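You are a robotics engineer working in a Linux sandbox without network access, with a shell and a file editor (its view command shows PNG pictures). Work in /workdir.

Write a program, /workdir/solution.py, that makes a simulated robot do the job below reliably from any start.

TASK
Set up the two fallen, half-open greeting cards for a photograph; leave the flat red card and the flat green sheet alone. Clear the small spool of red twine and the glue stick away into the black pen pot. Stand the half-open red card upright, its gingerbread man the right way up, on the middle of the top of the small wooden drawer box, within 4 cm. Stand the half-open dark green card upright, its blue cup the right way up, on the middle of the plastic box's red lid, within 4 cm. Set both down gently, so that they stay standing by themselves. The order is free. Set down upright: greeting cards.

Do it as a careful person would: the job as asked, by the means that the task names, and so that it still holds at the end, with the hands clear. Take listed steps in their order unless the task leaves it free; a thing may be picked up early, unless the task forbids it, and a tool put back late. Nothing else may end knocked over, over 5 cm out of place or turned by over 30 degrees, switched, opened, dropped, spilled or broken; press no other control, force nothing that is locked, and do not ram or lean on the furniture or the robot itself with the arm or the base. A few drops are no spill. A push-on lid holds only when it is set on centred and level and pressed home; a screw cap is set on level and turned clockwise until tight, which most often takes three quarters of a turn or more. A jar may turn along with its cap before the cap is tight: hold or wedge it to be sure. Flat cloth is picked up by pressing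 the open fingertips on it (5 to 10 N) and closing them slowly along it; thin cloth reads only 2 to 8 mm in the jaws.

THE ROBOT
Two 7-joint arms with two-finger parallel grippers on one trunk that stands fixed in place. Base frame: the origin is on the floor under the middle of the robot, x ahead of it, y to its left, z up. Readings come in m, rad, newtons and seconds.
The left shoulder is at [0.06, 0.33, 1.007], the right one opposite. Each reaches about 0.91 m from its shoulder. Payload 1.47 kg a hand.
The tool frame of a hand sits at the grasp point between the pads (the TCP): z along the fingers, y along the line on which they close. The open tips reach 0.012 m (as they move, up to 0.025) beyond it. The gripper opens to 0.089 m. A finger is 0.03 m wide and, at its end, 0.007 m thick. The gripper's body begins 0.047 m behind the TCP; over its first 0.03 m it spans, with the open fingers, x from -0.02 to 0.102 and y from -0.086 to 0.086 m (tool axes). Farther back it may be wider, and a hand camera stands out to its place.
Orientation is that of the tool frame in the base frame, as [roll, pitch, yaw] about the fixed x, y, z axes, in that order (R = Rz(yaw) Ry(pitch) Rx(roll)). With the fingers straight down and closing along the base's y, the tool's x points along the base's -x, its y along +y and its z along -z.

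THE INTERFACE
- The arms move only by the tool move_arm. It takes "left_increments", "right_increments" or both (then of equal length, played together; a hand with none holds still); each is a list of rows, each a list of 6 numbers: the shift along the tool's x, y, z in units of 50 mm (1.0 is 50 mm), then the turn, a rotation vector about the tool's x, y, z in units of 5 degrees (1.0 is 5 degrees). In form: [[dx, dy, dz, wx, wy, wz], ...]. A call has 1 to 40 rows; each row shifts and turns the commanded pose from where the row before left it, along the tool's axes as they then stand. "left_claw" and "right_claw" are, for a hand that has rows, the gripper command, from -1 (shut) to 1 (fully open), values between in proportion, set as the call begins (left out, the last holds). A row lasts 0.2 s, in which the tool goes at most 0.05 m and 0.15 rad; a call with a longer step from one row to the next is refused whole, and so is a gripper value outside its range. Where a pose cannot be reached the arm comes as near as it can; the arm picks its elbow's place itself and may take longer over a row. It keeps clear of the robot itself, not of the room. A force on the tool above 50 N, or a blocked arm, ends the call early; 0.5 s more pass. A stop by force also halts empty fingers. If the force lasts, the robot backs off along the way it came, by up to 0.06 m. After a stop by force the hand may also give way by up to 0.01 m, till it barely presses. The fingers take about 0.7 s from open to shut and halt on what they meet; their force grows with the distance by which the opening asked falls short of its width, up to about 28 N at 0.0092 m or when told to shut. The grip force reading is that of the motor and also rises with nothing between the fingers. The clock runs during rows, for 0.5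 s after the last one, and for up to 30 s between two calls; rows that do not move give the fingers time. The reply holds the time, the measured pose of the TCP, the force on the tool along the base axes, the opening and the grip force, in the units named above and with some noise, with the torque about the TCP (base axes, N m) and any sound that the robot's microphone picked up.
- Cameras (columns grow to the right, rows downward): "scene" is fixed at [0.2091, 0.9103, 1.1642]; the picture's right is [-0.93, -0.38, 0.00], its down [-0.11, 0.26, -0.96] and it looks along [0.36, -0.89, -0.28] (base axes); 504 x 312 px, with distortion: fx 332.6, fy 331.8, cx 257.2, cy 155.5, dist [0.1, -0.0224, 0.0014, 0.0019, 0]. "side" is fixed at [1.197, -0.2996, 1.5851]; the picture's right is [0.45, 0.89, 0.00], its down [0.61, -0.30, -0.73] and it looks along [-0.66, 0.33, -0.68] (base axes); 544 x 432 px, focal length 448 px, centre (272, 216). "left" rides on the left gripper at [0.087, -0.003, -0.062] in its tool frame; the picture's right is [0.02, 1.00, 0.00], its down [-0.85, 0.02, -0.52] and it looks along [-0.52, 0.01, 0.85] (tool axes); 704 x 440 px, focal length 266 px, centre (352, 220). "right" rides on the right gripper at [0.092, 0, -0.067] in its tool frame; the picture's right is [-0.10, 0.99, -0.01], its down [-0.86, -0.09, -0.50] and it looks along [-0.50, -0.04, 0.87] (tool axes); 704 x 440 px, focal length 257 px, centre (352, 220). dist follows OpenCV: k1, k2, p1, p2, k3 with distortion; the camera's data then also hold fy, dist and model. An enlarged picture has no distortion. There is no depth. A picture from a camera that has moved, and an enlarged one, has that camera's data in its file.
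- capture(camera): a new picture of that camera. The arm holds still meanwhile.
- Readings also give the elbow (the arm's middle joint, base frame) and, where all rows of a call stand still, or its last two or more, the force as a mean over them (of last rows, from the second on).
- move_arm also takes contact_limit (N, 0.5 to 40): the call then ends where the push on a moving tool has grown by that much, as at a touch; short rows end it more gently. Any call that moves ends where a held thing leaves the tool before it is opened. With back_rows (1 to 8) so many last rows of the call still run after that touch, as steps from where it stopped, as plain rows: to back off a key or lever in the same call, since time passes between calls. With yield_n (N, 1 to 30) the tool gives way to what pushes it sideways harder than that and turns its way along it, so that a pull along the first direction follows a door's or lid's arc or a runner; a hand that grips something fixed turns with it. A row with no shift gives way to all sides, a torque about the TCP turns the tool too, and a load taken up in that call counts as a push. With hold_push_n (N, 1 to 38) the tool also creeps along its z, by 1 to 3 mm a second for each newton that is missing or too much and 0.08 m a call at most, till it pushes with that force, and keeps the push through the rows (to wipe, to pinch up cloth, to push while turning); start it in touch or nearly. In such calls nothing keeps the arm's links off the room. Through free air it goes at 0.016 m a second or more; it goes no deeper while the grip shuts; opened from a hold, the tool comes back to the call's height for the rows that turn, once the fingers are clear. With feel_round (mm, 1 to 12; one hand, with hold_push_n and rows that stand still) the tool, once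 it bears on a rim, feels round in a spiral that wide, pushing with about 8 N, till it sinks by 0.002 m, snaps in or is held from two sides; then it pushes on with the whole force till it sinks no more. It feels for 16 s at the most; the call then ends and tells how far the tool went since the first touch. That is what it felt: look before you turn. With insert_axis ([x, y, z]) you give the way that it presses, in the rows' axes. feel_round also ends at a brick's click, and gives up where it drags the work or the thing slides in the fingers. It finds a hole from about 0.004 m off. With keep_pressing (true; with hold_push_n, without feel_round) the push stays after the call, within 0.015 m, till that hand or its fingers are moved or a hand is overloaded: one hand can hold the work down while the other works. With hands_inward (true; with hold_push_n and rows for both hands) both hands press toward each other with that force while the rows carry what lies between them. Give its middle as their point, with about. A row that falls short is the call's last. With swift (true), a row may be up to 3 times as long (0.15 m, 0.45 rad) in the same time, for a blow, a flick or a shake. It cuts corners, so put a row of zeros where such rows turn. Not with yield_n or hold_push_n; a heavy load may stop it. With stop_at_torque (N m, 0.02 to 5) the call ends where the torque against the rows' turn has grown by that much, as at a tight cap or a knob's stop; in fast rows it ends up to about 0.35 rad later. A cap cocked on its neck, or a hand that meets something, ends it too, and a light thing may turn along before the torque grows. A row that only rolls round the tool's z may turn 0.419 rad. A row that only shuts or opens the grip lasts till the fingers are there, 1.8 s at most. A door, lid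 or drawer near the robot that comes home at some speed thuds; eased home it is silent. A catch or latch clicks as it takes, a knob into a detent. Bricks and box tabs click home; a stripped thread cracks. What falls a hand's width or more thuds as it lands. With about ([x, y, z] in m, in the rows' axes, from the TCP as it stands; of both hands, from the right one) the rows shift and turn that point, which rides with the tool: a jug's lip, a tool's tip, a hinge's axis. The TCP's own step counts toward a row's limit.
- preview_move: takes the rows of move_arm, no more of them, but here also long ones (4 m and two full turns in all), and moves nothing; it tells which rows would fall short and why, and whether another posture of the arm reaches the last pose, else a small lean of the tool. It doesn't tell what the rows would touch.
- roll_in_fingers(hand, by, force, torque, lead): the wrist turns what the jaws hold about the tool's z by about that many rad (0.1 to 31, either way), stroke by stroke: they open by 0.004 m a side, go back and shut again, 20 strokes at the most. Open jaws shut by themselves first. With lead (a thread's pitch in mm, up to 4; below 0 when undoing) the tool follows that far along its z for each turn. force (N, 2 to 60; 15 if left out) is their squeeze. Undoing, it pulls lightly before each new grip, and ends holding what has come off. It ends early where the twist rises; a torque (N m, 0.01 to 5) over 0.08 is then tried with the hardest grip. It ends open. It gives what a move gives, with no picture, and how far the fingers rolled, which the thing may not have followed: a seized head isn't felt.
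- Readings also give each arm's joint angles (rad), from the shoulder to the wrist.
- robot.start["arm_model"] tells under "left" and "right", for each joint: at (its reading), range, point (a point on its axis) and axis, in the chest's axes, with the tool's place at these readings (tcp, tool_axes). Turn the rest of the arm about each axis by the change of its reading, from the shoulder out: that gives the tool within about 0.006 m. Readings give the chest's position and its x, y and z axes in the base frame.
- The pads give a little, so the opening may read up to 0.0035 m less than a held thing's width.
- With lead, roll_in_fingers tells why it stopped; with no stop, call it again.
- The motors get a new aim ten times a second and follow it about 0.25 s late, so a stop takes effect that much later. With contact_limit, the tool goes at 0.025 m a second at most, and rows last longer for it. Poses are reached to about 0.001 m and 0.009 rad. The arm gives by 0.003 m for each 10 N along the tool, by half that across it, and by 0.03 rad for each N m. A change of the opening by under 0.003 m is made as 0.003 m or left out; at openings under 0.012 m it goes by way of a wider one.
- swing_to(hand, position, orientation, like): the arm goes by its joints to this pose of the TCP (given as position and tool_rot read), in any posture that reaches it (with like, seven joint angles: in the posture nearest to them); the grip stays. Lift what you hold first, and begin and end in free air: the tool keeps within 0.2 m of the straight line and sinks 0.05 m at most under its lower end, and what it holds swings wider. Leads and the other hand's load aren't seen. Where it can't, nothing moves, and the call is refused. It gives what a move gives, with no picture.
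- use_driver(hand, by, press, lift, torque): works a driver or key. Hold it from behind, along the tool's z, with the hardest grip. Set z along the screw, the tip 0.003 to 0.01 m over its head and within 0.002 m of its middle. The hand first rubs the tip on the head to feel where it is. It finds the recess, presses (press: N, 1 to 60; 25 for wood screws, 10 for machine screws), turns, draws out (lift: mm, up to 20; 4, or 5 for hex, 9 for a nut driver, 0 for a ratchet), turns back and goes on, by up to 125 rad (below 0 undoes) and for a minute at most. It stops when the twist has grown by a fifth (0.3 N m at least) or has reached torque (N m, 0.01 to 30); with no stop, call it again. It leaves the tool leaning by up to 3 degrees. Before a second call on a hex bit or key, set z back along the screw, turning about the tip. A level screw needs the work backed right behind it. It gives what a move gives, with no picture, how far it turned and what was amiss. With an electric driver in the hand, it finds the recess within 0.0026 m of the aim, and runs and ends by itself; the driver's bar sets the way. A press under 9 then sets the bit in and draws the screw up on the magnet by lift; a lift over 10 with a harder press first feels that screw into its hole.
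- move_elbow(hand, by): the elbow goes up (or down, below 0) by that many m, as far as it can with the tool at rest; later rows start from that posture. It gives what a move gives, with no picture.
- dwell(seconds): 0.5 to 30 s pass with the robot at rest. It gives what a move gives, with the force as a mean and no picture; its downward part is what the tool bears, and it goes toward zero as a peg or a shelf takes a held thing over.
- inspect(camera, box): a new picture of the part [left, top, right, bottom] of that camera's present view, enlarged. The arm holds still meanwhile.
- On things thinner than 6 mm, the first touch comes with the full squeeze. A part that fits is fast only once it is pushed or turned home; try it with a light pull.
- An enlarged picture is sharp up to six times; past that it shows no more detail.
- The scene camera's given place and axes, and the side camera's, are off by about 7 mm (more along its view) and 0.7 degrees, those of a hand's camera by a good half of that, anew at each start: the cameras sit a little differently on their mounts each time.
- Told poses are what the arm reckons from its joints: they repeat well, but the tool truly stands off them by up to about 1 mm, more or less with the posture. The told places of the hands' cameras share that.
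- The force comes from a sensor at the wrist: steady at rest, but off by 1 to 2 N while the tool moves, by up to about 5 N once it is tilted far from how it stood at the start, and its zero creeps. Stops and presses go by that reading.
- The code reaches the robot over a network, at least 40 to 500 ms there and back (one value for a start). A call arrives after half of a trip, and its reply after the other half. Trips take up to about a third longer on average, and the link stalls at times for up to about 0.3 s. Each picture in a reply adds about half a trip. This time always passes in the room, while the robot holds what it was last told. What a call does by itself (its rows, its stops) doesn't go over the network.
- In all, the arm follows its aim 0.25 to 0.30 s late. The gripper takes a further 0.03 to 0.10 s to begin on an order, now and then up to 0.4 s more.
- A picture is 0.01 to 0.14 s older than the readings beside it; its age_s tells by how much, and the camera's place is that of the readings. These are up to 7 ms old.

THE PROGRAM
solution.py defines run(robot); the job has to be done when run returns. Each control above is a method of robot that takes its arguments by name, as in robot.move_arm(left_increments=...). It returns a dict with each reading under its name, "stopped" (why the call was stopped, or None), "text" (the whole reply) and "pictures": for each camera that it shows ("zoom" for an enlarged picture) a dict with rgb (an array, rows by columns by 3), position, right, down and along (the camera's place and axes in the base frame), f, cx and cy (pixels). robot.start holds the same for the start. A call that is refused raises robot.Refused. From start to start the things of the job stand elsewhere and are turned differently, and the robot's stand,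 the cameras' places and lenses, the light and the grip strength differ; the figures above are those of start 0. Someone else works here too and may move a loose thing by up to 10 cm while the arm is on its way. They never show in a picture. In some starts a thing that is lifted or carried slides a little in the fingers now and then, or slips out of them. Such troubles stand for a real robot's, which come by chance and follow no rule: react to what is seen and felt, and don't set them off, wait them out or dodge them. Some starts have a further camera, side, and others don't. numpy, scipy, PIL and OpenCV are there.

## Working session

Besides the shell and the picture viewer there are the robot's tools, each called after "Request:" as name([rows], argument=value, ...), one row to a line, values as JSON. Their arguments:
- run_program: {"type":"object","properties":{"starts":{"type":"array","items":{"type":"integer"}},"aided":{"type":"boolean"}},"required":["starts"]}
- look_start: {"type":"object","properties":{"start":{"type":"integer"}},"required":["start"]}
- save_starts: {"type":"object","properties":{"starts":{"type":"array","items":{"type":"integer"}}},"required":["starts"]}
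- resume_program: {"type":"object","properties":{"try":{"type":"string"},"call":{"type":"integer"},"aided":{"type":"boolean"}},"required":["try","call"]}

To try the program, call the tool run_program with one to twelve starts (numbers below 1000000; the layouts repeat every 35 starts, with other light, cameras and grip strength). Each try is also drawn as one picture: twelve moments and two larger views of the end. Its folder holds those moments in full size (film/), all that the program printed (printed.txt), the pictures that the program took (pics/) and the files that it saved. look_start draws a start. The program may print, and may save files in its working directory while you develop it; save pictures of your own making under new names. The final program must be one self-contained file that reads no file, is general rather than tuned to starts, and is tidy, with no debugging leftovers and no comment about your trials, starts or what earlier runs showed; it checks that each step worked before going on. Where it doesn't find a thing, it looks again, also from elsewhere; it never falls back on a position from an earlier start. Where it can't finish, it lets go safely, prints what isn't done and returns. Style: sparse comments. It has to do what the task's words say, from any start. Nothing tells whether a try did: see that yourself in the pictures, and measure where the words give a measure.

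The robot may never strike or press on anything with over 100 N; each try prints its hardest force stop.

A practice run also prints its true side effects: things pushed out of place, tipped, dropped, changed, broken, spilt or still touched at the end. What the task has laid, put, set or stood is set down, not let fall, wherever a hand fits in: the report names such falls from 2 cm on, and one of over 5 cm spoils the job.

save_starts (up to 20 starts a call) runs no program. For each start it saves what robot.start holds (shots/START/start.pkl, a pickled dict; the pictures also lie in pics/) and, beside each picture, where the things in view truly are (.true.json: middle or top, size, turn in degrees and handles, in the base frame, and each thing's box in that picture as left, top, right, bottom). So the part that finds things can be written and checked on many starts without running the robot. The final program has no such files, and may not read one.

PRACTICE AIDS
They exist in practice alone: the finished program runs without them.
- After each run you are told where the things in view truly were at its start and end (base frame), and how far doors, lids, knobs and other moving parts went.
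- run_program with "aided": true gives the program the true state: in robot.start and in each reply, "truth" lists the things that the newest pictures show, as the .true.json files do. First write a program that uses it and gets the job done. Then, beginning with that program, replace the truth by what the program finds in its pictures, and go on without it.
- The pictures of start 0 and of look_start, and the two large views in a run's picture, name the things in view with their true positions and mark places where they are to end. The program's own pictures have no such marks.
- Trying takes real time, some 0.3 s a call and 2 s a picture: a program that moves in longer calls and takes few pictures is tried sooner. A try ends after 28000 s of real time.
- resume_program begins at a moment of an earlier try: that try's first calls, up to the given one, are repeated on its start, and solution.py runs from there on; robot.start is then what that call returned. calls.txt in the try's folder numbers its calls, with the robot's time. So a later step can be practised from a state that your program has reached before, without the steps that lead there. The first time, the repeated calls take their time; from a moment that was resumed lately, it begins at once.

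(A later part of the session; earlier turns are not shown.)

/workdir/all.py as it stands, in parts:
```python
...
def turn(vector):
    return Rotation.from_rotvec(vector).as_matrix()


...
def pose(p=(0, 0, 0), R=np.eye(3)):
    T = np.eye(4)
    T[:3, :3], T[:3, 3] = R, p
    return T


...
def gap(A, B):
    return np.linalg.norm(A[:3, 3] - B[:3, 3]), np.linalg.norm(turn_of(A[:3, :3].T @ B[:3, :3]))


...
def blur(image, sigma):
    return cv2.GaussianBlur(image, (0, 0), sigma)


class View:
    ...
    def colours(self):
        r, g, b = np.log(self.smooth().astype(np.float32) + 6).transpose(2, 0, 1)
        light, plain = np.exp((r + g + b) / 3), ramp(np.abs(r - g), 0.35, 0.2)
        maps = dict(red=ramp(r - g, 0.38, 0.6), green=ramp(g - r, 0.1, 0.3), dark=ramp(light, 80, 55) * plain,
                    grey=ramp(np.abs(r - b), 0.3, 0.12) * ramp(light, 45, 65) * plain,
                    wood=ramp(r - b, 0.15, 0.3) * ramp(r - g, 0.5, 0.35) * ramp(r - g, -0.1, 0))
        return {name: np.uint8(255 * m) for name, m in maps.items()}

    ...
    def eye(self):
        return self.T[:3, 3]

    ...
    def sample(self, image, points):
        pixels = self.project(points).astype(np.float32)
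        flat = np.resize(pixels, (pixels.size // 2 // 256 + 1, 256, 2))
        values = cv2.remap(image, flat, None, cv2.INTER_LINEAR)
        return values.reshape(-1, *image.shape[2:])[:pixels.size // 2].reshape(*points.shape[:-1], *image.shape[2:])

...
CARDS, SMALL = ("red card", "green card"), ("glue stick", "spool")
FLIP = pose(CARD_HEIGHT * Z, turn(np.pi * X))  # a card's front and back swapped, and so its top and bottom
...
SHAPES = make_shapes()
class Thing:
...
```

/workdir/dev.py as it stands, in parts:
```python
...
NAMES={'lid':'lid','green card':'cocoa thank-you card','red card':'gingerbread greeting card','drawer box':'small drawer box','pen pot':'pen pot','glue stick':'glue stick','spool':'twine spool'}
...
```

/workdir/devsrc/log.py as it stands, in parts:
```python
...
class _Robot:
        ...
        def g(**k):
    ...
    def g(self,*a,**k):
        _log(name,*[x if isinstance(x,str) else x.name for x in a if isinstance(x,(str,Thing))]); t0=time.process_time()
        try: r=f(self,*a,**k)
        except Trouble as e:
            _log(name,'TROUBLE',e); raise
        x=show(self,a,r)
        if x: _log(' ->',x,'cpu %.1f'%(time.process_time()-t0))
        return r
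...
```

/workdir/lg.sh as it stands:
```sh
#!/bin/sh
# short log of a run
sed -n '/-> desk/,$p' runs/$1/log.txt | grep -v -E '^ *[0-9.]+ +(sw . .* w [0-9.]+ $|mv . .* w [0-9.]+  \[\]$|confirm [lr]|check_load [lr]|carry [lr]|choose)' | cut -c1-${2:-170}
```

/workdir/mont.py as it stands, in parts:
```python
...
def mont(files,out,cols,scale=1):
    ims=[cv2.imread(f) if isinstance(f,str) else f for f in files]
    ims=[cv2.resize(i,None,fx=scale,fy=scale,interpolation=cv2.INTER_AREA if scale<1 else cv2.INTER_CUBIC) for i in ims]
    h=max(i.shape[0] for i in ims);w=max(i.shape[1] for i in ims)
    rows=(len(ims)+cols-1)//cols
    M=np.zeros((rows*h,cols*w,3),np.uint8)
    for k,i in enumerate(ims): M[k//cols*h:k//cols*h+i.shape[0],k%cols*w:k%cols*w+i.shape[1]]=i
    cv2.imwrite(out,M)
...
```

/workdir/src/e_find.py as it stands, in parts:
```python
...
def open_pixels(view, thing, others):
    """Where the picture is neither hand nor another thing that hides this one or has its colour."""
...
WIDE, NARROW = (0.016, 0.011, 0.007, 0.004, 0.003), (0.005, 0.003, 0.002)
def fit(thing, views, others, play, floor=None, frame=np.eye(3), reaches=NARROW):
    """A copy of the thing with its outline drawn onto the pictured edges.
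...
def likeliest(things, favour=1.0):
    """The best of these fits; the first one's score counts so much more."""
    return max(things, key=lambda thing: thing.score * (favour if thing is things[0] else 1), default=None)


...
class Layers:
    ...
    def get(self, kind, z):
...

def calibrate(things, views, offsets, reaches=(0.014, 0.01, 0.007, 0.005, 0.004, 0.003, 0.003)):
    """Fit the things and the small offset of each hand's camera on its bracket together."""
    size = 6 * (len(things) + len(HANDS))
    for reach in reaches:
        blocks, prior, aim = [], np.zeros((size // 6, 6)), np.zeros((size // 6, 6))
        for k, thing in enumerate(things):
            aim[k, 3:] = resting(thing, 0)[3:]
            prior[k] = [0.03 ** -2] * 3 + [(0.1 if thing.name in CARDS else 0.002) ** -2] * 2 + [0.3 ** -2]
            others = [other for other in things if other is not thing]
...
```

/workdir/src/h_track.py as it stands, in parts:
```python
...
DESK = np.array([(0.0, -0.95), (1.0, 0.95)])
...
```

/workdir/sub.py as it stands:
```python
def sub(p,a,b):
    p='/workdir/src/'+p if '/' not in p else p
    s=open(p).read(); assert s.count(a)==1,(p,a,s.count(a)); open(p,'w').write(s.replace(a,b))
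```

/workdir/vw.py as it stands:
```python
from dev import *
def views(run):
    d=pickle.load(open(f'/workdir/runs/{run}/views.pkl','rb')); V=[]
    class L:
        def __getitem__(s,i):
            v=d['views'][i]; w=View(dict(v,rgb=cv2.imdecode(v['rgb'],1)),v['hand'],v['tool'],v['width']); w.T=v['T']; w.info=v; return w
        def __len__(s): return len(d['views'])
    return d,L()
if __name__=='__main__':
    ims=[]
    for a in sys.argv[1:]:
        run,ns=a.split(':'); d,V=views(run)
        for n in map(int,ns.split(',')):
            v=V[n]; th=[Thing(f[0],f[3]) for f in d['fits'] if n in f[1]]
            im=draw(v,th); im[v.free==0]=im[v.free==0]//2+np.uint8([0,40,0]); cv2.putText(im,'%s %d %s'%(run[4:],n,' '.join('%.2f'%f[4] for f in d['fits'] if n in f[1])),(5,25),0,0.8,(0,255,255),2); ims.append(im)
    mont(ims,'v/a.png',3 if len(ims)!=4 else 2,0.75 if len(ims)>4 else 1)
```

Request:
run_program(starts=[31,17,11,12], aided=true)

```text
start 31: the program ran to its end; ended at 724 s after 350 calls; force stops 0; side effects: shelf card was dropped, not set down; picture: runs/023_start31/film.png
truly, at the start (base frame, m): twine spool middle [0.599, 0.039, 0.778], turned -93.0 degrees; pen pot middle [0.787, 0.033, 0.818], turned 93.0 degrees; glue stick middle [0.589, 0.36, 0.811], turned 70.0 degrees; gingerbread greeting card middle [0.485, 0.012, 0.791], turned -70.0 degrees; small drawer box middle [0.736, -0.205, 0.826], turned -84.0 degrees; cocoa thank-you card middle [0.47, -0.434, 0.791], turned -68.0 degrees; lid middle [0.513, -0.173, 0.822], turned -74.0 degrees; scrap box middle [0.513, -0.173, 0.793], turned -74.0 degrees; ink pad lid middle [0.574, -0.4, 0.794], turned -93.0 degrees
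truly, at the end (base frame, m): twine spool middle [0.801, 0.022, 0.789], turned 157.0 degrees; pen pot middle [0.786, 0.029, 0.818], turned 91.0 degrees; glue stick middle [0.665, 0.377, 0.781], turned 91.0 degrees; gingerbread greeting card middle [0.636, 0.004, 0.796], turned 5.0 degrees; small drawer box middle [0.736, -0.205, 0.826], turned -84.0 degrees; cocoa thank-you card middle [0.527, -0.177, 0.901], turned -90.0 degrees; lid middle [0.513, -0.173, 0.822], turned -74.0 degrees
truly, parts that move: pull tab slides from 0 (shut) to 12 (open) mm: 0 at the start, 0 to 0 on the way, 0 at the end; buttons drawer slides from 0 (shut) to 95 (open) mm: 0 at the start, 0 to 0 on the way, 0 at the end; bells drawer slides from 0 (shut) to 95 (open) mm: 0 at the start, 0 to 0 on the way, 0 at the end; foam drawer slides from 0 (shut) to 95 (open) mm: 0 at the start, 0 to 0 on the way, 0 at the end; gems drawer slides from 0 (shut) to 95 (open) mm: 0 at the start, 0 to 0 on the way, 0 at the end; twine drawer slides from 0 (shut) to 95 (open) mm: 0 at the start, 0 to 0 on the way, 0 at the end; spare drawer slides from 0 (shut) to 95 (open) mm: 0 at the start, 0 to 0 on the way, 0 at the end; blending foam slides from 0 (shut) to 5 (open) mm: -0 at the start, -0 to -0 on the way, -0 at the end
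INJECTED DROP glue stick lift
Trying again: the held thing left the tool
INJECTED DROP red card swing
Trying again: the held thing left the tool
Trying again: the green card isn't where it should be
Not done: the glue stick isn't in the pen pot; the red card isn't standing on the drawer box

start 17: the program ran to its end; ended at 435 s after 287 calls; force stops 0; side effects: none; picture: runs/023_start17/film.png
truly, at the start (base frame, m): twine spool middle [0.619, 0.126, 0.785], turned -89.0 degrees; pen pot middle [0.825, 0.176, 0.825], turned -4.0 degrees; glue stick middle [0.497, 0.263, 0.818], turned 76.0 degrees; gingerbread greeting card middle [0.507, 0.092, 0.797], turned -66.0 degrees; small drawer box middle [0.777, -0.105, 0.833], turned -88.0 degrees; cocoa thank-you card middle [0.52, -0.354, 0.797], turned -65.0 degrees; lid middle [0.536, -0.108, 0.829], turned -78.0 degrees
truly, at the end (base frame, m): twine spool middle [0.841, 0.18, 0.796], turned -95.0 degrees; pen pot middle [0.827, 0.176, 0.825], turned -4.0 degrees; glue stick middle [0.807, 0.168, 0.828], turned -74.0 degrees; gingerbread greeting card middle [0.774, -0.12, 0.971], turned -179.0 degrees; small drawer box middle [0.777, -0.105, 0.833], turned -88.0 degrees; cocoa thank-you card middle [0.55, -0.113, 0.907], turned -94.0 degrees; lid middle [0.536, -0.108, 0.829], turned -78.0 degrees
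truly, parts that move: pull tab slides from 0 (shut) to 12 (open) mm: 0 at the start, 0 to 0 on the way, 0 at the end; buttons drawer slides from 0 (shut) to 95 (open) mm: 0 at the start, 0 to 0 on the way, 0 at the end; bells drawer slides from 0 (shut) to 95 (open) mm: 0 at the start, 0 to 0 on the way, 0 at the end; foam drawer slides from 0 (shut) to 95 (open) mm: 0 at the start, 0 to 0 on the way, 0 at the end; twine drawer slides from 0 (shut) to 95 (open) mm: 0 at the start, 0 to 0 on the way, 0 at the end; gems drawer slides from 0 (shut) to 95 (open) mm: 0 at the start, 0 to 0 on the way, 0 at the end; spare drawer slides from 0 (shut) to 95 (open) mm: 0 at the start, 0 to 0 on the way, 0 at the end; blending foam slides from 0 (shut) to 5 (open) mm: -0 at the start, -0 to -0 on the way, -0 at the end
INJECTED DROP glue stick lift
Trying again: the held thing left the tool
INJECTED DROP red card hover
Trying again: the held thing left the tool
INJECTED DROP green card lift
Trying again: the held thing left the tool
All done.

start 11: the program ran to its end; ended at 666 s after 349 calls; force stops 0; side effects: old card was dropped, not set down; picture: runs/023_start11/film.png
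truly, at the start (base frame, m): twine spool middle [0.567, 0.146, 0.776], turned -87.0 degrees; pen pot middle [0.77, 0.229, 0.816], turned -91.0 degrees; glue stick middle [0.409, 0.328, 0.809], turned -87.0 degrees; gingerbread greeting card middle [0.457, 0.106, 0.788], turned -64.0 degrees; small drawer box middle [0.728, -0.075, 0.824], turned -87.0 degrees; cocoa thank-you card middle [0.492, -0.339, 0.788], turned -62.0 degrees; lid middle [0.508, -0.082, 0.82], turned -105.0 degrees; scrap box middle [0.508, -0.082, 0.79], turned -105.0 degrees
truly, at the end (base frame, m): twine spool middle [0.768, 0.241, 0.787], turned 129.0 degrees; pen pot middle [0.77, 0.229, 0.816], turned -91.0 degrees; glue stick middle [0.778, 0.211, 0.819], turned 138.0 degrees; gingerbread greeting card middle [0.732, -0.087, 0.962], turned -148.0 degrees; small drawer box middle [0.728, -0.075, 0.824], turned -87.0 degrees; cocoa thank-you card middle [0.592, -0.208, 0.837], turned -15.0 degrees; lid middle [0.508, -0.082, 0.82], turned -105.0 degrees
truly, parts that move: pull tab slides from 0 (shut) to 12 (open) mm: 0 at the start, 0 to 0 on the way, 0 at the end; buttons drawer slides from 0 (shut) to 95 (open) mm: 0 at the start, 0 to 0 on the way, 0 at the end; bells drawer slides from 0 (shut) to 95 (open) mm: 0 at the start, 0 to 0 on the way, 0 at the end; foam drawer slides from 0 (shut) to 95 (open) mm: 0 at the start, 0 to 0 on the way, 0 at the end; twine drawer slides from 0 (shut) to 95 (open) mm: 0 at the start, 0 to 0 on the way, -0 at the end; gems drawer slides from 0 (shut) to 95 (open) mm: 0 at the start, 0 to 0 on the way, 0 at the end; spare drawer slides from 0 (shut) to 95 (open) mm: 0 at the start, 0 to 0 on the way, 0 at the end; blending foam slides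 from 0 (shut) to 5 (open) mm: -0 at the start, -0 to -0 on the way, -0 at the end
INJECTED DROP glue stick swing
Trying again: the held thing left the tool
Trying again: the red card isn't where it should be
INJECTED DROP green card swing
Trying again: the held thing left the tool
Not done: the green card isn't standing on the lid

start 12: the program ran to its end; ended at 759 s after 452 calls; force stops 0; side effects: old card was dropped, not set down; picture: runs/023_start12/film.png
truly, at the start (base frame, m): twine spool middle [0.625, 0.156, 0.772], turned -87.0 degrees; pen pot middle [0.739, 0.183, 0.812], turned -171.0 degrees; glue stick middle [0.532, 0.444, 0.805], turned 158.0 degrees; gingerbread greeting card middle [0.514, 0.118, 0.785], turned -64.0 degrees; small drawer box middle [0.774, -0.068, 0.82], turned -88.0 degrees; cocoa thank-you card middle [0.544, -0.327, 0.785], turned -63.0 degrees; lid middle [0.561, -0.072, 0.816], turned -85.0 degrees; scrap box middle [0.561, -0.072, 0.787], turned -85.0 degrees
truly, at the end (base frame, m): twine spool middle [0.745, 0.183, 0.783], turned -52.0 degrees; pen pot middle [0.739, 0.183, 0.812], turned -171.0 degrees; glue stick middle [0.755, 0.168, 0.848], turned -138.0 degrees; gingerbread greeting card middle [0.778, -0.081, 0.958], turned -150.0 degrees; small drawer box middle [0.774, -0.068, 0.82], turned -88.0 degrees; cocoa thank-you card middle [0.622, -0.227, 0.811], turned -20.0 degrees; lid middle [0.561, -0.072, 0.816], turned -85.0 degrees
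truly, parts that move: pull tab slides from 0 (shut) to 12 (open) mm: 0 at the start, 0 to 0 on the way, 0 at the end; buttons drawer slides from 0 (shut) to 95 (open) mm: 0 at the start, 0 to 0 on the way, 0 at the end; bells drawer slides from 0 (shut) to 95 (open) mm: 0 at the start, 0 to 0 on the way, 0 at the end; foam drawer slides from 0 (shut) to 95 (open) mm: 0 at the start, 0 to 0 on the way, 0 at the end; twine drawer slides from 0 (shut) to 95 (open) mm: 0 at the start, 0 to 0 on the way, 0 at the end; gems drawer slides from 0 (shut) to 95 (open) mm: 0 at the start, 0 to 0 on the way, 0 at the end; spare drawer slides from 0 (shut) to 95 (open) mm: 0 at the start, 0 to 0 on the way, 0 at the end; blending foam slides from 0 (shut) to 5 (open) mm: -0 at the start, -0 to -0 on the way, -0 at the end
INJECTED DROP glue stick swing
Trying again: the held thing left the tool
INJECTED DROP red card lift
Trying again: the held thing left the tool
Trying again: the green card isn't where it should be
INJECTED DROP green card swing
Trying again: the held thing left the tool
Trying again: the pen pot isn't where it should be
Not done: the green card isn't standing on the lid
```

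```bash
cd /workdir && for r in 31 11 12; do echo == $r; ./lg.sh 023_start$r | sed -n '/INJECTED/,$p' | grep -E "INJECTED|->|plan |overview" | cut -c1-140 | head -32; done
```

```text
== 31
 149.5 INJECTED DROP glue stick lift [591.1, 359.9, 968.2]
 179.1  -> glu 0.22 [0.66 0.38 0.77] glu 0.18 [0.68 0.38 0.77] glu 0.18 [0.68 0.38 0.77] cpu 0.4
 179.1 plan spool
 179.1  -> left 3.4 tilt 0 steeper 0 cpu 2.3
 239.8  -> spo 0.08 [0.73 0.18 0.78] spo 0.07 [0.82 0.04 0.78] spo 0.07 [0.8  0.02 0.78] cpu 0.0
 239.8 plan red card
 239.8  -> right 3.0 tilt 69 steeper 0 cpu 0.4
 270.8 INJECTED DROP red card swing [598.5, 24.7, 1045.6]
 300.5  -> red 0.48 [0.63 0.   0.78] red 0.07 [0.71 0.01 0.78] red 0.06 [0.61 0.03 0.78] taken cpu 0.4
 300.5 plan red card
 300.5  -> none cpu 0.1
 300.5 plan green card
 300.5  -> right 1.1 tilt 65 steeper 0 cpu 0.6
 337.1  -> gre 0.57 [ 0.45 -0.38  0.78] gre 0.10 [ 0.41 -0.38  0.78] gre 0.07 [ 0.47 -0.43  0.78] taken cpu 0.4
 337.1 plan red card
 337.1  -> none cpu 0.1
 337.1 plan green card
 337.1  -> right 1.1 tilt 65 steeper 0 cpu 0.7
 389.6 plan red card
 389.6  -> none cpu 0.1
 389.6 overview
 458.2  -> red 0.54 [0.63 0.   0.78] red 0.07 [ 0.61 -0.    0.78] red 0.05 [0.82 0.27 0.78] taken cpu 0.4
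 488.5  -> glu 0.24 [ 0.98 -0.    0.77] glu 0.23 [0.67 0.38 0.77] glu 0.18 [ 0.82 -0.02  0.78] cpu 0.8
 488.5 plan red card
 488.5  -> none cpu 0.1
 488.5 overview
 559.8  -> red 0.55 [0.63 0.   0.78] red 0.38 [0.7  0.69 0.78] red 0.05 [0.75 0.27 0.78] taken cpu 0.4
 580.6  -> glu 0.22 [ 0.99 -0.    0.77] glu 0.19 [ 0.82 -0.01  0.78] glu 0.18 [0.67 0.38 0.77] cpu 0.4
 580.6 plan red card
 580.6  -> none cpu 0.1
 580.6 overview
 643.1  -> red 0.49 [0.63 0.   0.78] red 0.33 [0.7  0.68 0.78] red 0.13 [0.78 0.27 0.78] taken cpu 0.4
== 11
 151.0 INJECTED DROP glue stick swing [592.1, 325.8, 983.4]
 174.0  -> glu 0.34 [0.54 0.39 0.77] glu 0.17 [0.75 0.25 0.82] glu 0.14 [0.74 0.22 0.82] taken cpu 0.3
 174.0 plan glue stick
 174.0  -> left 2.8 tilt 34 steeper 0 cpu 1.8
 217.5 plan spool
 217.5  -> left 2.7 tilt 0 steeper 0 cpu 4.0
 279.2  -> spo 0.21 [0.77 0.24 0.79] spo 0.13 [0.69 0.32 0.78] spo 0.10 [0.7  0.33 0.78] cpu 0.3
 279.2 plan red card
 279.2  -> right 1.3 tilt 65 steeper 0 cpu 0.6
 315.4  -> red 0.50 [0.42 0.15 0.77] red 0.04 [0.36 0.15 0.77] red 0.03 [0.45 0.1  0.77] taken cpu 0.4
 315.4 plan red card
 315.4  -> right 1.4 tilt 58 steeper 9 cpu 0.7
 375.2 plan green card
 375.2  -> right 1.2 tilt 65 steeper 0 cpu 0.7
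 400.1 INJECTED DROP green card swing [505.1, -164.6, 970.1]
 418.1  -> gre 0.06 [ 0.62 -0.22  0.78] gre 0.04 [ 0.58 -0.15  0.77] gre 0.04 [ 0.62 -0.17  0.84] cpu 0.0
 418.1 overview
 487.6  -> gre 0.21 [ 0.72 -0.38  0.78] gre 0.10 [ 0.57 -0.18  0.84] gre 0.07 [ 0.77 -0.4   0.78] cpu 0.4
 487.6 overview
 556.7  -> gre 0.22 [ 0.72 -0.38  0.78] gre 0.11 [ 0.58 -0.18  0.84] gre 0.04 [ 0.75 -0.34  0.78] cpu 0.4
 556.7 overview
 617.5  -> gre 0.21 [ 0.72 -0.39  0.79] gre 0.11 [ 0.57 -0.18  0.84] gre 0.08 [ 0.72 -0.42  0.79] cpu 0.4
 617.5 overview
== 12
 138.9 INJECTED DROP glue stick swing [714.6, 244.5, 966.0]
 164.5  -> glu 0.20 [0.68 0.17 0.81] glu 0.20 [0.65 0.24 0.77] glu 0.17 [0.65 0.24 0.77] cpu 0.7
 164.5 plan spool
 164.5  -> left 3.4 tilt 0 steeper 0 cpu 2.8
 218.2  -> spo 0.45 [0.75 0.18 0.78] spo 0.39 [0.75 0.18 0.79] spo 0.19 [0.76 0.19 0.77] taken cpu 0.3
 218.2 plan red card
 218.2  -> right 2.0 tilt 65 steeper 0 cpu 0.5
 239.6 INJECTED DROP red card lift [511.6, 120.6, 932.3]
 265.2  -> red 0.59 [0.48 0.07 0.77] red 0.07 [0.47 0.11 0.78] red 0.06 [0.45 0.06 0.77] taken cpu 0.4
 265.2 plan red card
 265.2  -> right 1.3 tilt 65 steeper 0 cpu 0.7
 316.4 plan green card
 316.4  -> right 1.3 tilt 65 steeper 0 cpu 0.6
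 345.4  -> gre 0.55 [ 0.58 -0.39  0.77] gre 0.14 [ 0.58 -0.4   0.77] gre 0.09 [ 0.63 -0.38  0.77] taken cpu 0.4
 345.4 plan green card
 345.4  -> right 1.3 tilt 65 steeper 0 cpu 0.6
 365.7 INJECTED DROP green card swing [592.7, -283.3, 963.6]
 387.0  -> gre 0.13 [ 0.63 -0.23  0.78] gre 0.08 [ 0.67 -0.17  0.77] gre 0.06 [ 0.76 -0.39  0.77] cpu 0.0
 387.0 overview
 462.5  -> gre 0.25 [ 0.63 -0.23  0.77] gre 0.24 [ 0.63 -0.23  0.78] gre 0.22 [ 0.78 -0.37  0.77] cpu 0.8
 476.3  -> glu 0.23 [0.65 0.24 0.77] glu 0.23 [0.72 0.21 0.82] glu 0.23 [0.48 0.9  0.81] taken cpu 0.4
 476.3 plan glue stick
 476.3  -> left 2.7 tilt 20 steeper 0 cpu 1.6
 520.2  -> pen 0.47 [0.74 0.18 0.81] pen 0.46 [0.74 0.18 0.81] pen 0.16 [0.7  0.33 0.81] taken cpu 0.3
 543.0  -> spo 0.44 [0.75 0.18 0.78] spo 0.44 [0.75 0.18 0.78] spo 0.17 [0.76 0.19 0.77] cpu 0.7
 595.7  -> glu 0.23 [0.69 0.2  0.81] glu 0.20 [0.71 0.18 0.82] glu 0.19 [0.76 0.16 0.82] cpu 0.7
 595.7 overview
 660.9  -> gre 0.23 [ 0.63 -0.23  0.78] gre 0.20 [ 0.78 -0.37  0.77] gre 0.05 [ 0.62 -0.16  0.84] cpu 0.8
 660.9 overview
 713.5  -> gre 0.22 [ 0.78 -0.38  0.77] gre 0.20 [ 0.63 -0.23  0.78] gre 0.10 [ 0.78 -0.41  0.78] cpu 0.8
 713.5 overview
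```

```bash
cd /workdir && cat > zz.py <<'E'
# python zz.py RUN:name:after_view ... : the closest view of a thing's true place, cropped
from vw import *
ims=[]
for a in sys.argv[1:]:
    run,name,n0,n1=a.split(':'); d,V=views(run); name=[n for n in NAMES if n.startswith(name)][0]; C=[]
    for n in range(int(n0),min(int(n1),len(V))):
        v=d['views'][n]; t=v['truth'].get(NAMES[name])
        if not t: continue
        c=(np.array(t['centre'])-v['T'][:3,3])@v['T'][:3,:3]; u=c[:2]/c[2]*v['f']+(v['cx'],v['cy'])
        if c[2]>0 and 30<u[0]<674 and 30<u[1]<330: C.append((v['f']/c[2],n,u,t))
    for s,n,u,t in sorted(C,key=lambda c:-c[0])[:2]:
        r=s*(0.13 if name in CARDS else 0.08); k=160/r
        im=cv2.warpAffine(V[n].rgb[...,::-1],np.array([[k,0,160-k*u[0]],[0,k,160-k*u[1]]]),(320,320),flags=cv2.INTER_CUBIC)
        cv2.putText(im,'%s %d t%s'%(run[4:],n,t.get('tilt')),(3,18),0,0.6,(0,255,255),2); ims.append(im)
    print(a,t)
mont(ims,'v/a.png',4 if len(ims)<=8 else 6,1 if len(ims)<=8 else 0.8)
E
grep -A8 INJECTED runs/023_start31/log.txt runs/023_start1[12]/log.txt | grep " fit " | cut -c1-90; for r in 31 11 12; do grep -E "INJECTED| fit " runs/023_start$r/log.txt | grep -A1 INJ | cut -c1-60; done
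```

```text
runs/023_start31/log.txt- 159.1   fit glue stick [30, 31] 0.08/0.02 step [0.2, 0.2, -0.0] 
runs/023_start31/log.txt- 283.3   fit red card [53, 54] 0.05/0.04 step [-0.4, 0.6, -0.0] [
runs/023_start11/log.txt- 160.2   fit glue stick [30, 31] 0.09/0.00 step [0.5, -0.5, -0.0]
runs/023_start11/log.txt- 409.2   fit green card [80, 81] 0.03/0.01 step [7.0, 1.6, 1.7] [
runs/023_start12/log.txt- 147.6   fit glue stick [30, 31] 0.18/0.14 step [-5.1, 7.3, -0.2]
runs/023_start12/log.txt- 251.9   fit red card [56, 57] 0.05/0.04 step [-6.8, -5.5, 5.3] [
runs/023_start12/log.txt- 251.9   fit red card [56, 57] 0.05/0.05 step [-7.6, -5.8, 5.4] [
runs/023_start12/log.txt- 373.3   fit green card [86, 87] 0.04/0.03 step [-6.7, 1.7, 1.7] 
runs/023_start12/log.txt- 373.3   fit green card [86, 87] 0.04/0.04 step [-6.6, 2.1, 1.8] 
 149.5 INJECTED DROP glue stick lift [591.1, 359.9, 968.2]
 159.1   fit glue stick [30, 31] 0.08/0.02 step [0.2, 0.2, -
--
 270.8 INJECTED DROP red card swing [598.5, 24.7, 1045.6]
 283.3   fit red card [53, 54] 0.05/0.04 step [-0.4, 0.6, -0
 151.0 INJECTED DROP glue stick swing [592.1, 325.8, 983.4]
 160.2   fit glue stick [30, 31] 0.09/0.00 step [0.5, -0.5, 
--
 400.1 INJECTED DROP green card swing [505.1, -164.6, 970.1]
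 409.2   fit green card [80, 81] 0.03/0.01 step [7.0, 1.6, 1
 138.9 INJECTED DROP glue stick swing [714.6, 244.5, 966.0]
 147.6   fit glue stick [30, 31] 0.18/0.14 step [-5.1, 7.3, 
--
 239.6 INJECTED DROP red card lift [511.6, 120.6, 932.3]
 251.9   fit red card [56, 57] 0.05/0.04 step [-6.8, -5.5, 5
--
 365.7 INJECTED DROP green card swing [592.7, -283.3, 963.6]
 373.3   fit green card [86, 87] 0.04/0.03 step [-6.7, 1.7, 
```

```bash
cd /workdir && python zz.py 023_start31:glue:30:45 023_start31:red:53:62 023_start11:green:80:200 023_start12:green:86:200 | cut -c1-250; grep "fit glue" runs/023_start31/log.txt | sed -n 5,12p | cut -c1-130;  grep "fit green" runs/023_start12/log.txt | tail -22 | head -12| cut -c1-130
```

```text
023_start31:glue:30:45 {'name': 'glue stick', 'centre': [0.665, 0.377, 0.781], 'size': [0.025, 0.024, 0.097], 'yaw': 91.0, 'tilt': 83, 'foot_top_z': [0.757, 0.804]}
023_start31:red:53:62 {'name': 'gingerbread greeting card', 'centre': [0.636, 0.004, 0.796], 'size': [0.105, 0.056, 0.148], 'yaw': 5.0, 'tilt': 89, 'foot_top_z': [0.762, 0.83]}
023_start11:green:80:200 {'name': 'cocoa thank-you card', 'centre': [0.592, -0.208, 0.837], 'size': [0.105, 0.056, 0.148], 'yaw': -15.0, 'tilt': 146, 'foot_top_z': [0.76, 0.915]}
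023_start12:green:86:200 {'name': 'cocoa thank-you card', 'centre': [0.622, -0.227, 0.811], 'size': [0.105, 0.056, 0.148], 'yaw': -20.0, 'tilt': 77, 'foot_top_z': [0.756, 0.866]}
 149.5   fit glue stick [29] 0.49/0.20 step [0.7, -1.5, -2.2] [0.2, 0.1, -0.0] err [2.1, -2.1, -2.8] 1
 159.1   fit glue stick [30, 31] 0.08/0.02 step [0.2, 0.2, -0.0] [0.0, -0.0, 0.0] err [-74.3, -16.9, 29.7] 83
 170.9   fit glue stick [32, 33, 34] 0.08/0.06 step [6.9, 8.6, 1.7] [-0.0, -0.0, 0.0] err [-67.6, -8.5, 31.4] 83
 179.1   fit glue stick [35, 36] 0.32/0.29 step [0.9, 2.0, 4.0] [-0.0, 0.0, -0.5] err [0.6, 1.3, -3.9] 83
 479.2   fit glue stick [93, 94] 0.25/0.21 step [6.3, 0.4, 0.1] [-0.0, -0.0, 1.6] err [325.3, -379.7, -8.0] 83
 488.5   fit glue stick [95, 96] 0.24/0.21 step [-1.9, -0.2, 2.0] [-0.0, 0.0, -0.4] err [0.5, -0.3, -5.9] 83
 580.6   fit glue stick [110, 111] 0.23/0.20 step [1.3, 0.3, 0.2] [-0.0, -0.0, 0.6] err [324.9, -379.9, -7.9] 83
 655.3   fit glue stick [122, 123] 0.23/0.18 step [5.3, 5.7, -1.8] [-0.4, -0.4, -0.0] err [147.1, -364.3, 37.5] 83
 373.3   fit green card [86, 87] 0.04/0.02 step [-0.1, 0.1, 0.1] [-0.2, -0.3, 0.4] err [-36.0, -54.4, -38.2] 77
 387.0   fit green card [88, 89, 90] 0.03/0.03 step [7.1, 8.1, 1.7] [0.1, -0.1, 0.3] err [-22.3, -48.5, -38.3] 77
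 387.0   fit green card [88, 89, 90] 0.03/0.03 step [7.3, 7.7, 1.7] [0.2, -0.0, 0.1] err [-22.1, -48.9, -38.3] 77
 387.0   fit green card [88, 89, 90] 0.04/0.02 step [0.3, -0.3, 0.0] [0.0, 0.0, -0.1] err [-21.8, -49.2, -38.3] 77
 458.5   fit green card [103, 104] 0.17/0.17 step [0.0, 0.5, -0.1] [-0.7, 0.3, 1.7] err [6.6, -5.2, -36.4] 77
 458.5   fit green card [103, 104] 0.17/0.17 step [0.4, -0.4, -0.3] [-0.4, 1.9, -0.2] err [7.0, -6.1, -36.6] 77
 458.5   fit green card [103, 104] 0.16/0.07 step [-0.3, 0.1, -0.2] [-0.2, 0.3, 0.7] err [6.7, -6.0, -36.8] 77
 462.5   fit green card [105, 106] 0.29/0.29 step [-0.7, 1.1, -0.6] [-0.5, -0.0, 0.0] err [156.2, -143.0, -39.9] 77
 462.5   fit green card [105, 106] 0.30/0.30 step [-0.6, 1.1, -0.9] [-0.3, -0.1, -0.1] err [156.2, -143.0, -40.2] 77
 462.5   fit green card [105, 106] 0.30/0.12 step [-0.1, -0.1, -0.3] [0.3, -0.0, 0.0] err [156.2, -143.1, -40.5] 77
 656.9   fit green card [155, 156] 0.15/0.15 step [-0.8, 1.1, -0.1] [-0.4, 0.5, -0.6] err [3.4, -5.7, -28.9] 77
 656.9   fit green card [155, 156] 0.20/0.20 step [-1.7, -1.7, 0.1] [-3.0, 2.4, -2.7] err [2.5, -8.6, -28.7] 77
```

View /workdir/v/a.png

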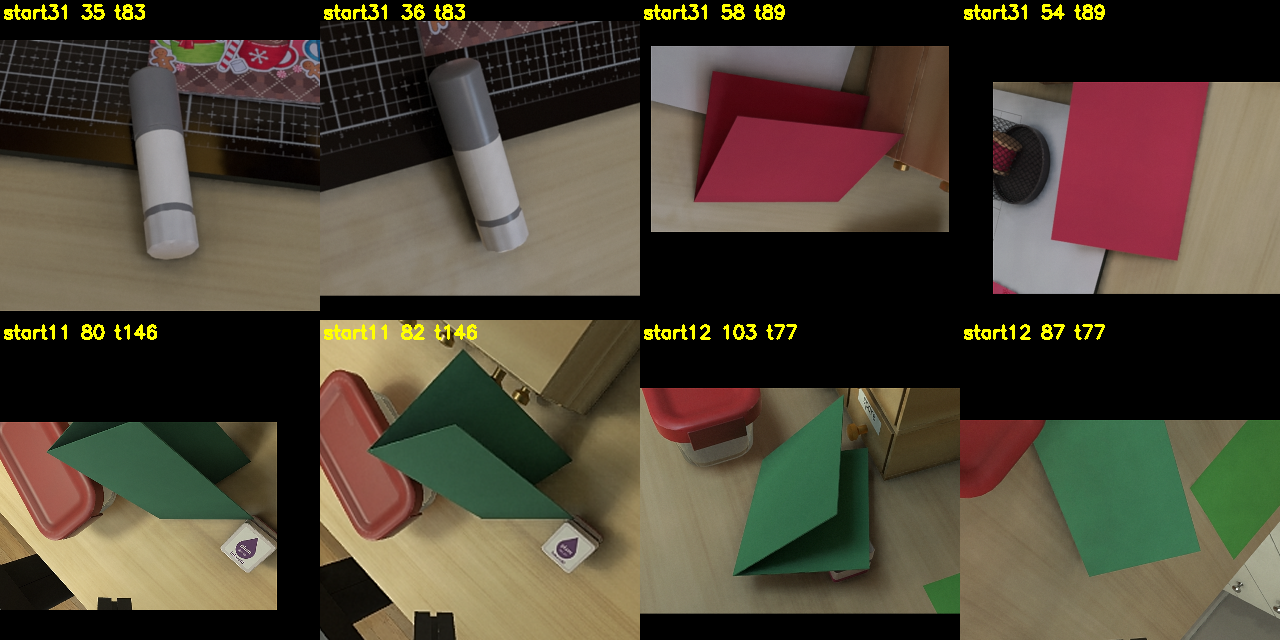

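```bash
cd /workdir && python - <<'E'
from sub import sub
p='e_find.py'
sub(p,'''def calibrate(things''','''def leaning_guesses(name, views, others, area, floor, count=8):
    """Poses of a card that may lean on something: random ones, improved until they fit its colour in all pictures."""
    shape, random, maps = SHAPES[name], np.random.default_rng(0), []
    for view in views:
        seen = open_pixels(view, Thing(name, np.zeros((4, 4))), others)
        maps.append(blur((view.colours[shape.skin[0][0]] / np.float32(255) - 0.4) * seen, 1.5))
    inner = 0.94 * (shape.outline[::3, :3] - shape.centre)
    probes, weights = np.vstack([inner, 1.2 * inner]), np.repeat([1, -0.6], len(inner))

    def shown(points):
        return sum(view.sample(image, points) for view, image in zip(views, maps))

    def scores(centres, turns):
        points = centres[:, None] + probes @ turns.transpose(0, 2, 1)
        return shown(points) @ weights - 1e4 * np.maximum(0, floor - points[:, :len(inner), 2].min(1))

    cells = random.uniform((*area[0], floor + 0.03), (*area[1], floor + 0.2), (int(2e5 * np.prod(area[1] - area[0])), 3))
    centres = cells[random.choice(np.argsort(-shown(cells[:, None] + 0.3 * inner[::6]).sum(1))[:200], 3000)]
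    turns = Rotation.from_quat(random.normal(size=(3000, 4))).as_matrix()
    best = np.argsort(-scores(centres, turns))[:120]
    for size in np.geomspace(0.3, 0.02, 30):
        steps = size * random.normal(size=(120, 8, 6)) * (np.arange(8) > 0)[:, None]
        centres = (centres[best, None] + 0.04 * steps[..., :3]).reshape(-1, 3)
        turns = turn(steps[..., 3:].reshape(-1, 3)) @ np.repeat(turns[best], 8, 0)
        score = scores(centres, turns)
        best = score.reshape(120, 8).argmax(1) + 8 * np.arange(120)
    found = []
    for k in best[np.argsort(-score[best])]:
        T = pose(centres[k] - turns[k] @ shape.centre, turns[k])
        if all(np.dot(gap(other.T, same), (10, 1)) > 0.3 for other in found for same in (T, T @ FLIP)):
            found.append(Thing(name, T))
    return found[:count]


def calibrate(things''')
E
cat > t22.py <<'E'
from vw import *
for a in sys.argv[1:]:
    run,name,n0,n1=a.split(':'); d,V=views(run); name=[n for n in NAMES if n.startswith(name)][0]
    vs=[V[n] for n in range(int(n0),int(n1))]; info=vs[0].info; t=[v.info['truth'][NAMES[name]] for v in vs if NAMES[name] in v.info['truth']][0]; c=np.array(t['centre'])
    others=[Thing(n,T) for n,T in info['things'].items() if n!=name]; t0=time.time()
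    G=leaning_guesses(name,vs,others,DESK if len(vs)>5 else c[:2]+np.array([[-0.16],[0.16]])+0.04,info['desk']); t1=time.time()
    F=[likeliest([fit(Thing(name,g.T@S),vs,others,(0.01,0.01,0.01,0.2,0.2,0.2),reaches=WIDE) for S in (np.eye(4),FLIP)]) for g in G]
    print(a,'tilt',t['tilt'],'%.1fs %.1fs'%(t1-t0,time.time()-t1),' | '.join('%.2f d%d t%d'%(f.score,1e3*np.linalg.norm(f.centre-c),np.degrees(np.arccos(f.T[2,2]))) for f in F))
E
python - <<'E'
import sys; sys.path.insert(0,'/workdir')
from vw import *
for r in ('023_start31','023_start11','023_start12','023_start17'):
    d,V=views(r); print(r,[n for n,v in enumerate(d['views']) if v['what'] is None and n>12])
E
```

```text
023_start31 [32, 33, 34, 46, 47, 48, 55, 56, 57, 64, 65, 66, 79, 80, 81, 82, 83, 84, 85, 86, 87, 88, 89, 90, 97, 98, 99, 100, 101, 102, 103, 104, 105, 106, 107, 112, 113, 114, 115, 116, 117, 118, 119, 128, 129, 130, 131, 132, 133, 134, 135, 136, 137, 138, 139]
023_start11 [32, 33, 34, 53, 54, 55, 61, 62, 63, 82, 83, 84, 85, 86, 87, 88, 89, 90, 91, 92, 93, 94, 95, 96, 99, 100, 101, 102, 103, 104, 105, 106, 107, 108, 109, 110, 113, 114, 115, 116, 117, 118, 119, 120, 121, 124, 125, 126, 127, 128, 129, 130, 131, 132, 133, 134, 135]
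023_start12 [32, 33, 34, 47, 48, 49, 58, 59, 60, 77, 78, 79, 88, 89, 90, 91, 92, 93, 94, 95, 96, 97, 98, 99, 100, 101, 102, 117, 118, 119, 124, 125, 126, 136, 137, 138, 143, 144, 145, 146, 147, 148, 149, 150, 151, 152, 153, 154, 159, 160, 161, 162, 163, 164, 165, 166, 171, 172, 173, 174, 175, 176, 177, 178, 179, 180, 181, 182]
023_start17 [32, 33, 34, 61, 62, 63, 82, 83, 84, 97, 98, 99, 100, 101, 102, 103, 104, 105, 106, 107, 108]
```

```bash
cd /workdir && timeout 400 python t22.py 023_start31:red:55:58 023_start31:red:79:91 023_start11:green:82:85 023_start11:green:85:97 023_start12:green:88:91 023_start12:green:91:103 023_start17:red:61:64 023_start17:green:82:85 023_start17:green:97:109 023_start17:red:97:109 023_start12:red:58:61
```

```text
023_start31:red:55:58 tilt 89 0.4s 0.5s 0.49 d15 t89 | 0.19 d19 t89 | 0.18 d11 t89 | 0.18 d9 t89 | 0.15 d7 t89 | 0.49 d15 t89 | 0.18 d11 t93 | 0.12 d17 t88
023_start31:red:79:91 tilt 89 2.1s 1.7s 0.54 d15 t89 | 0.23 d14 t90 | 0.23 d1 t91 | 0.24 d13 t91 | 0.19 d10 t91 | 0.53 d14 t88 | 0.22 d7 t98 | 0.22 d8 t96
023_start11:green:82:85 tilt 146 0.5s 0.5s 0.42 d14 t146 | 0.11 d9 t39 | 0.14 d14 t141 | 0.12 d11 t23 | 0.21 d13 t146 | 0.09 d8 t19 | 0.12 d9 t171 | 0.11 d9 t52
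023_start11:green:85:97 tilt 146 2.1s 1.7s 0.39 d14 t145 | 0.19 d232 t89 | 0.16 d229 t77 | 0.13 d248 t88 | 0.13 d218 t90 | 0.15 d226 t80 | 0.09 d244 t78 | 0.11 d243 t76
023_start12:green:88:91 tilt 77 0.5s 0.5s 0.52 d13 t77 | 0.20 d14 t103 | 0.20 d9 t96 | 0.15 d18 t71 | 0.18 d16 t104 | 0.52 d13 t77 | 0.17 d24 t89 | 0.12 d37 t115
023_start12:green:91:103 tilt 77 2.1s 1.5s 0.53 d13 t77 | 0.25 d14 t102 | 0.24 d15 t104 | 0.24 d17 t102 | 0.32 d20 t79 | 0.53 d13 t76 | 0.17 d26 t104 | 0.22 d16 t94
023_start17:red:61:64 tilt 90 0.5s 0.5s 0.60 d14 t90 | 0.16 d9 t89 | 0.60 d14 t90 | 0.40 d41 t89 | 0.22 d32 t90 | 0.59 d16 t90 | 0.10 d19 t90 | 0.10 d25 t122
023_start17:green:82:85 tilt 90 0.4s 0.6s 0.51 d13 t89 | 0.24 d13 t90 | 0.17 d12 t89 | 0.13 d4 t86 | 0.11 d9 t76 | 0.11 d18 t66 | 0.11 d12 t89 | 0.51 d13 t90
023_start17:green:97:109 tilt 0 2.1s 2.0s 0.25 d382 t90 | 0.23 d383 t79 | 0.18 d372 t90 | 0.21 d370 t90 | 0.24 d377 t90 | 0.17 d368 t89 | 0.25 d383 t90 | 0.19 d379 t86
023_start17:red:97:109 tilt 0 2.3s 1.9s 0.39 d15 t0 | 0.26 d10 t0 | 0.18 d488 t93 | 0.15 d18 t0 | 0.17 d14 t179 | 0.16 d17 t22 | 0.11 d14 t156 | 0.14 d481 t84
023_start12:red:58:61 tilt 90 0.5s 0.6s 0.59 d14 t90 | 0.21 d14 t89 | 0.19 d11 t89 | 0.19 d12 t90 | 0.17 d20 t89 | 0.16 d27 t89 | 0.14 d11 t93 | 0.20 d13 t90
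```

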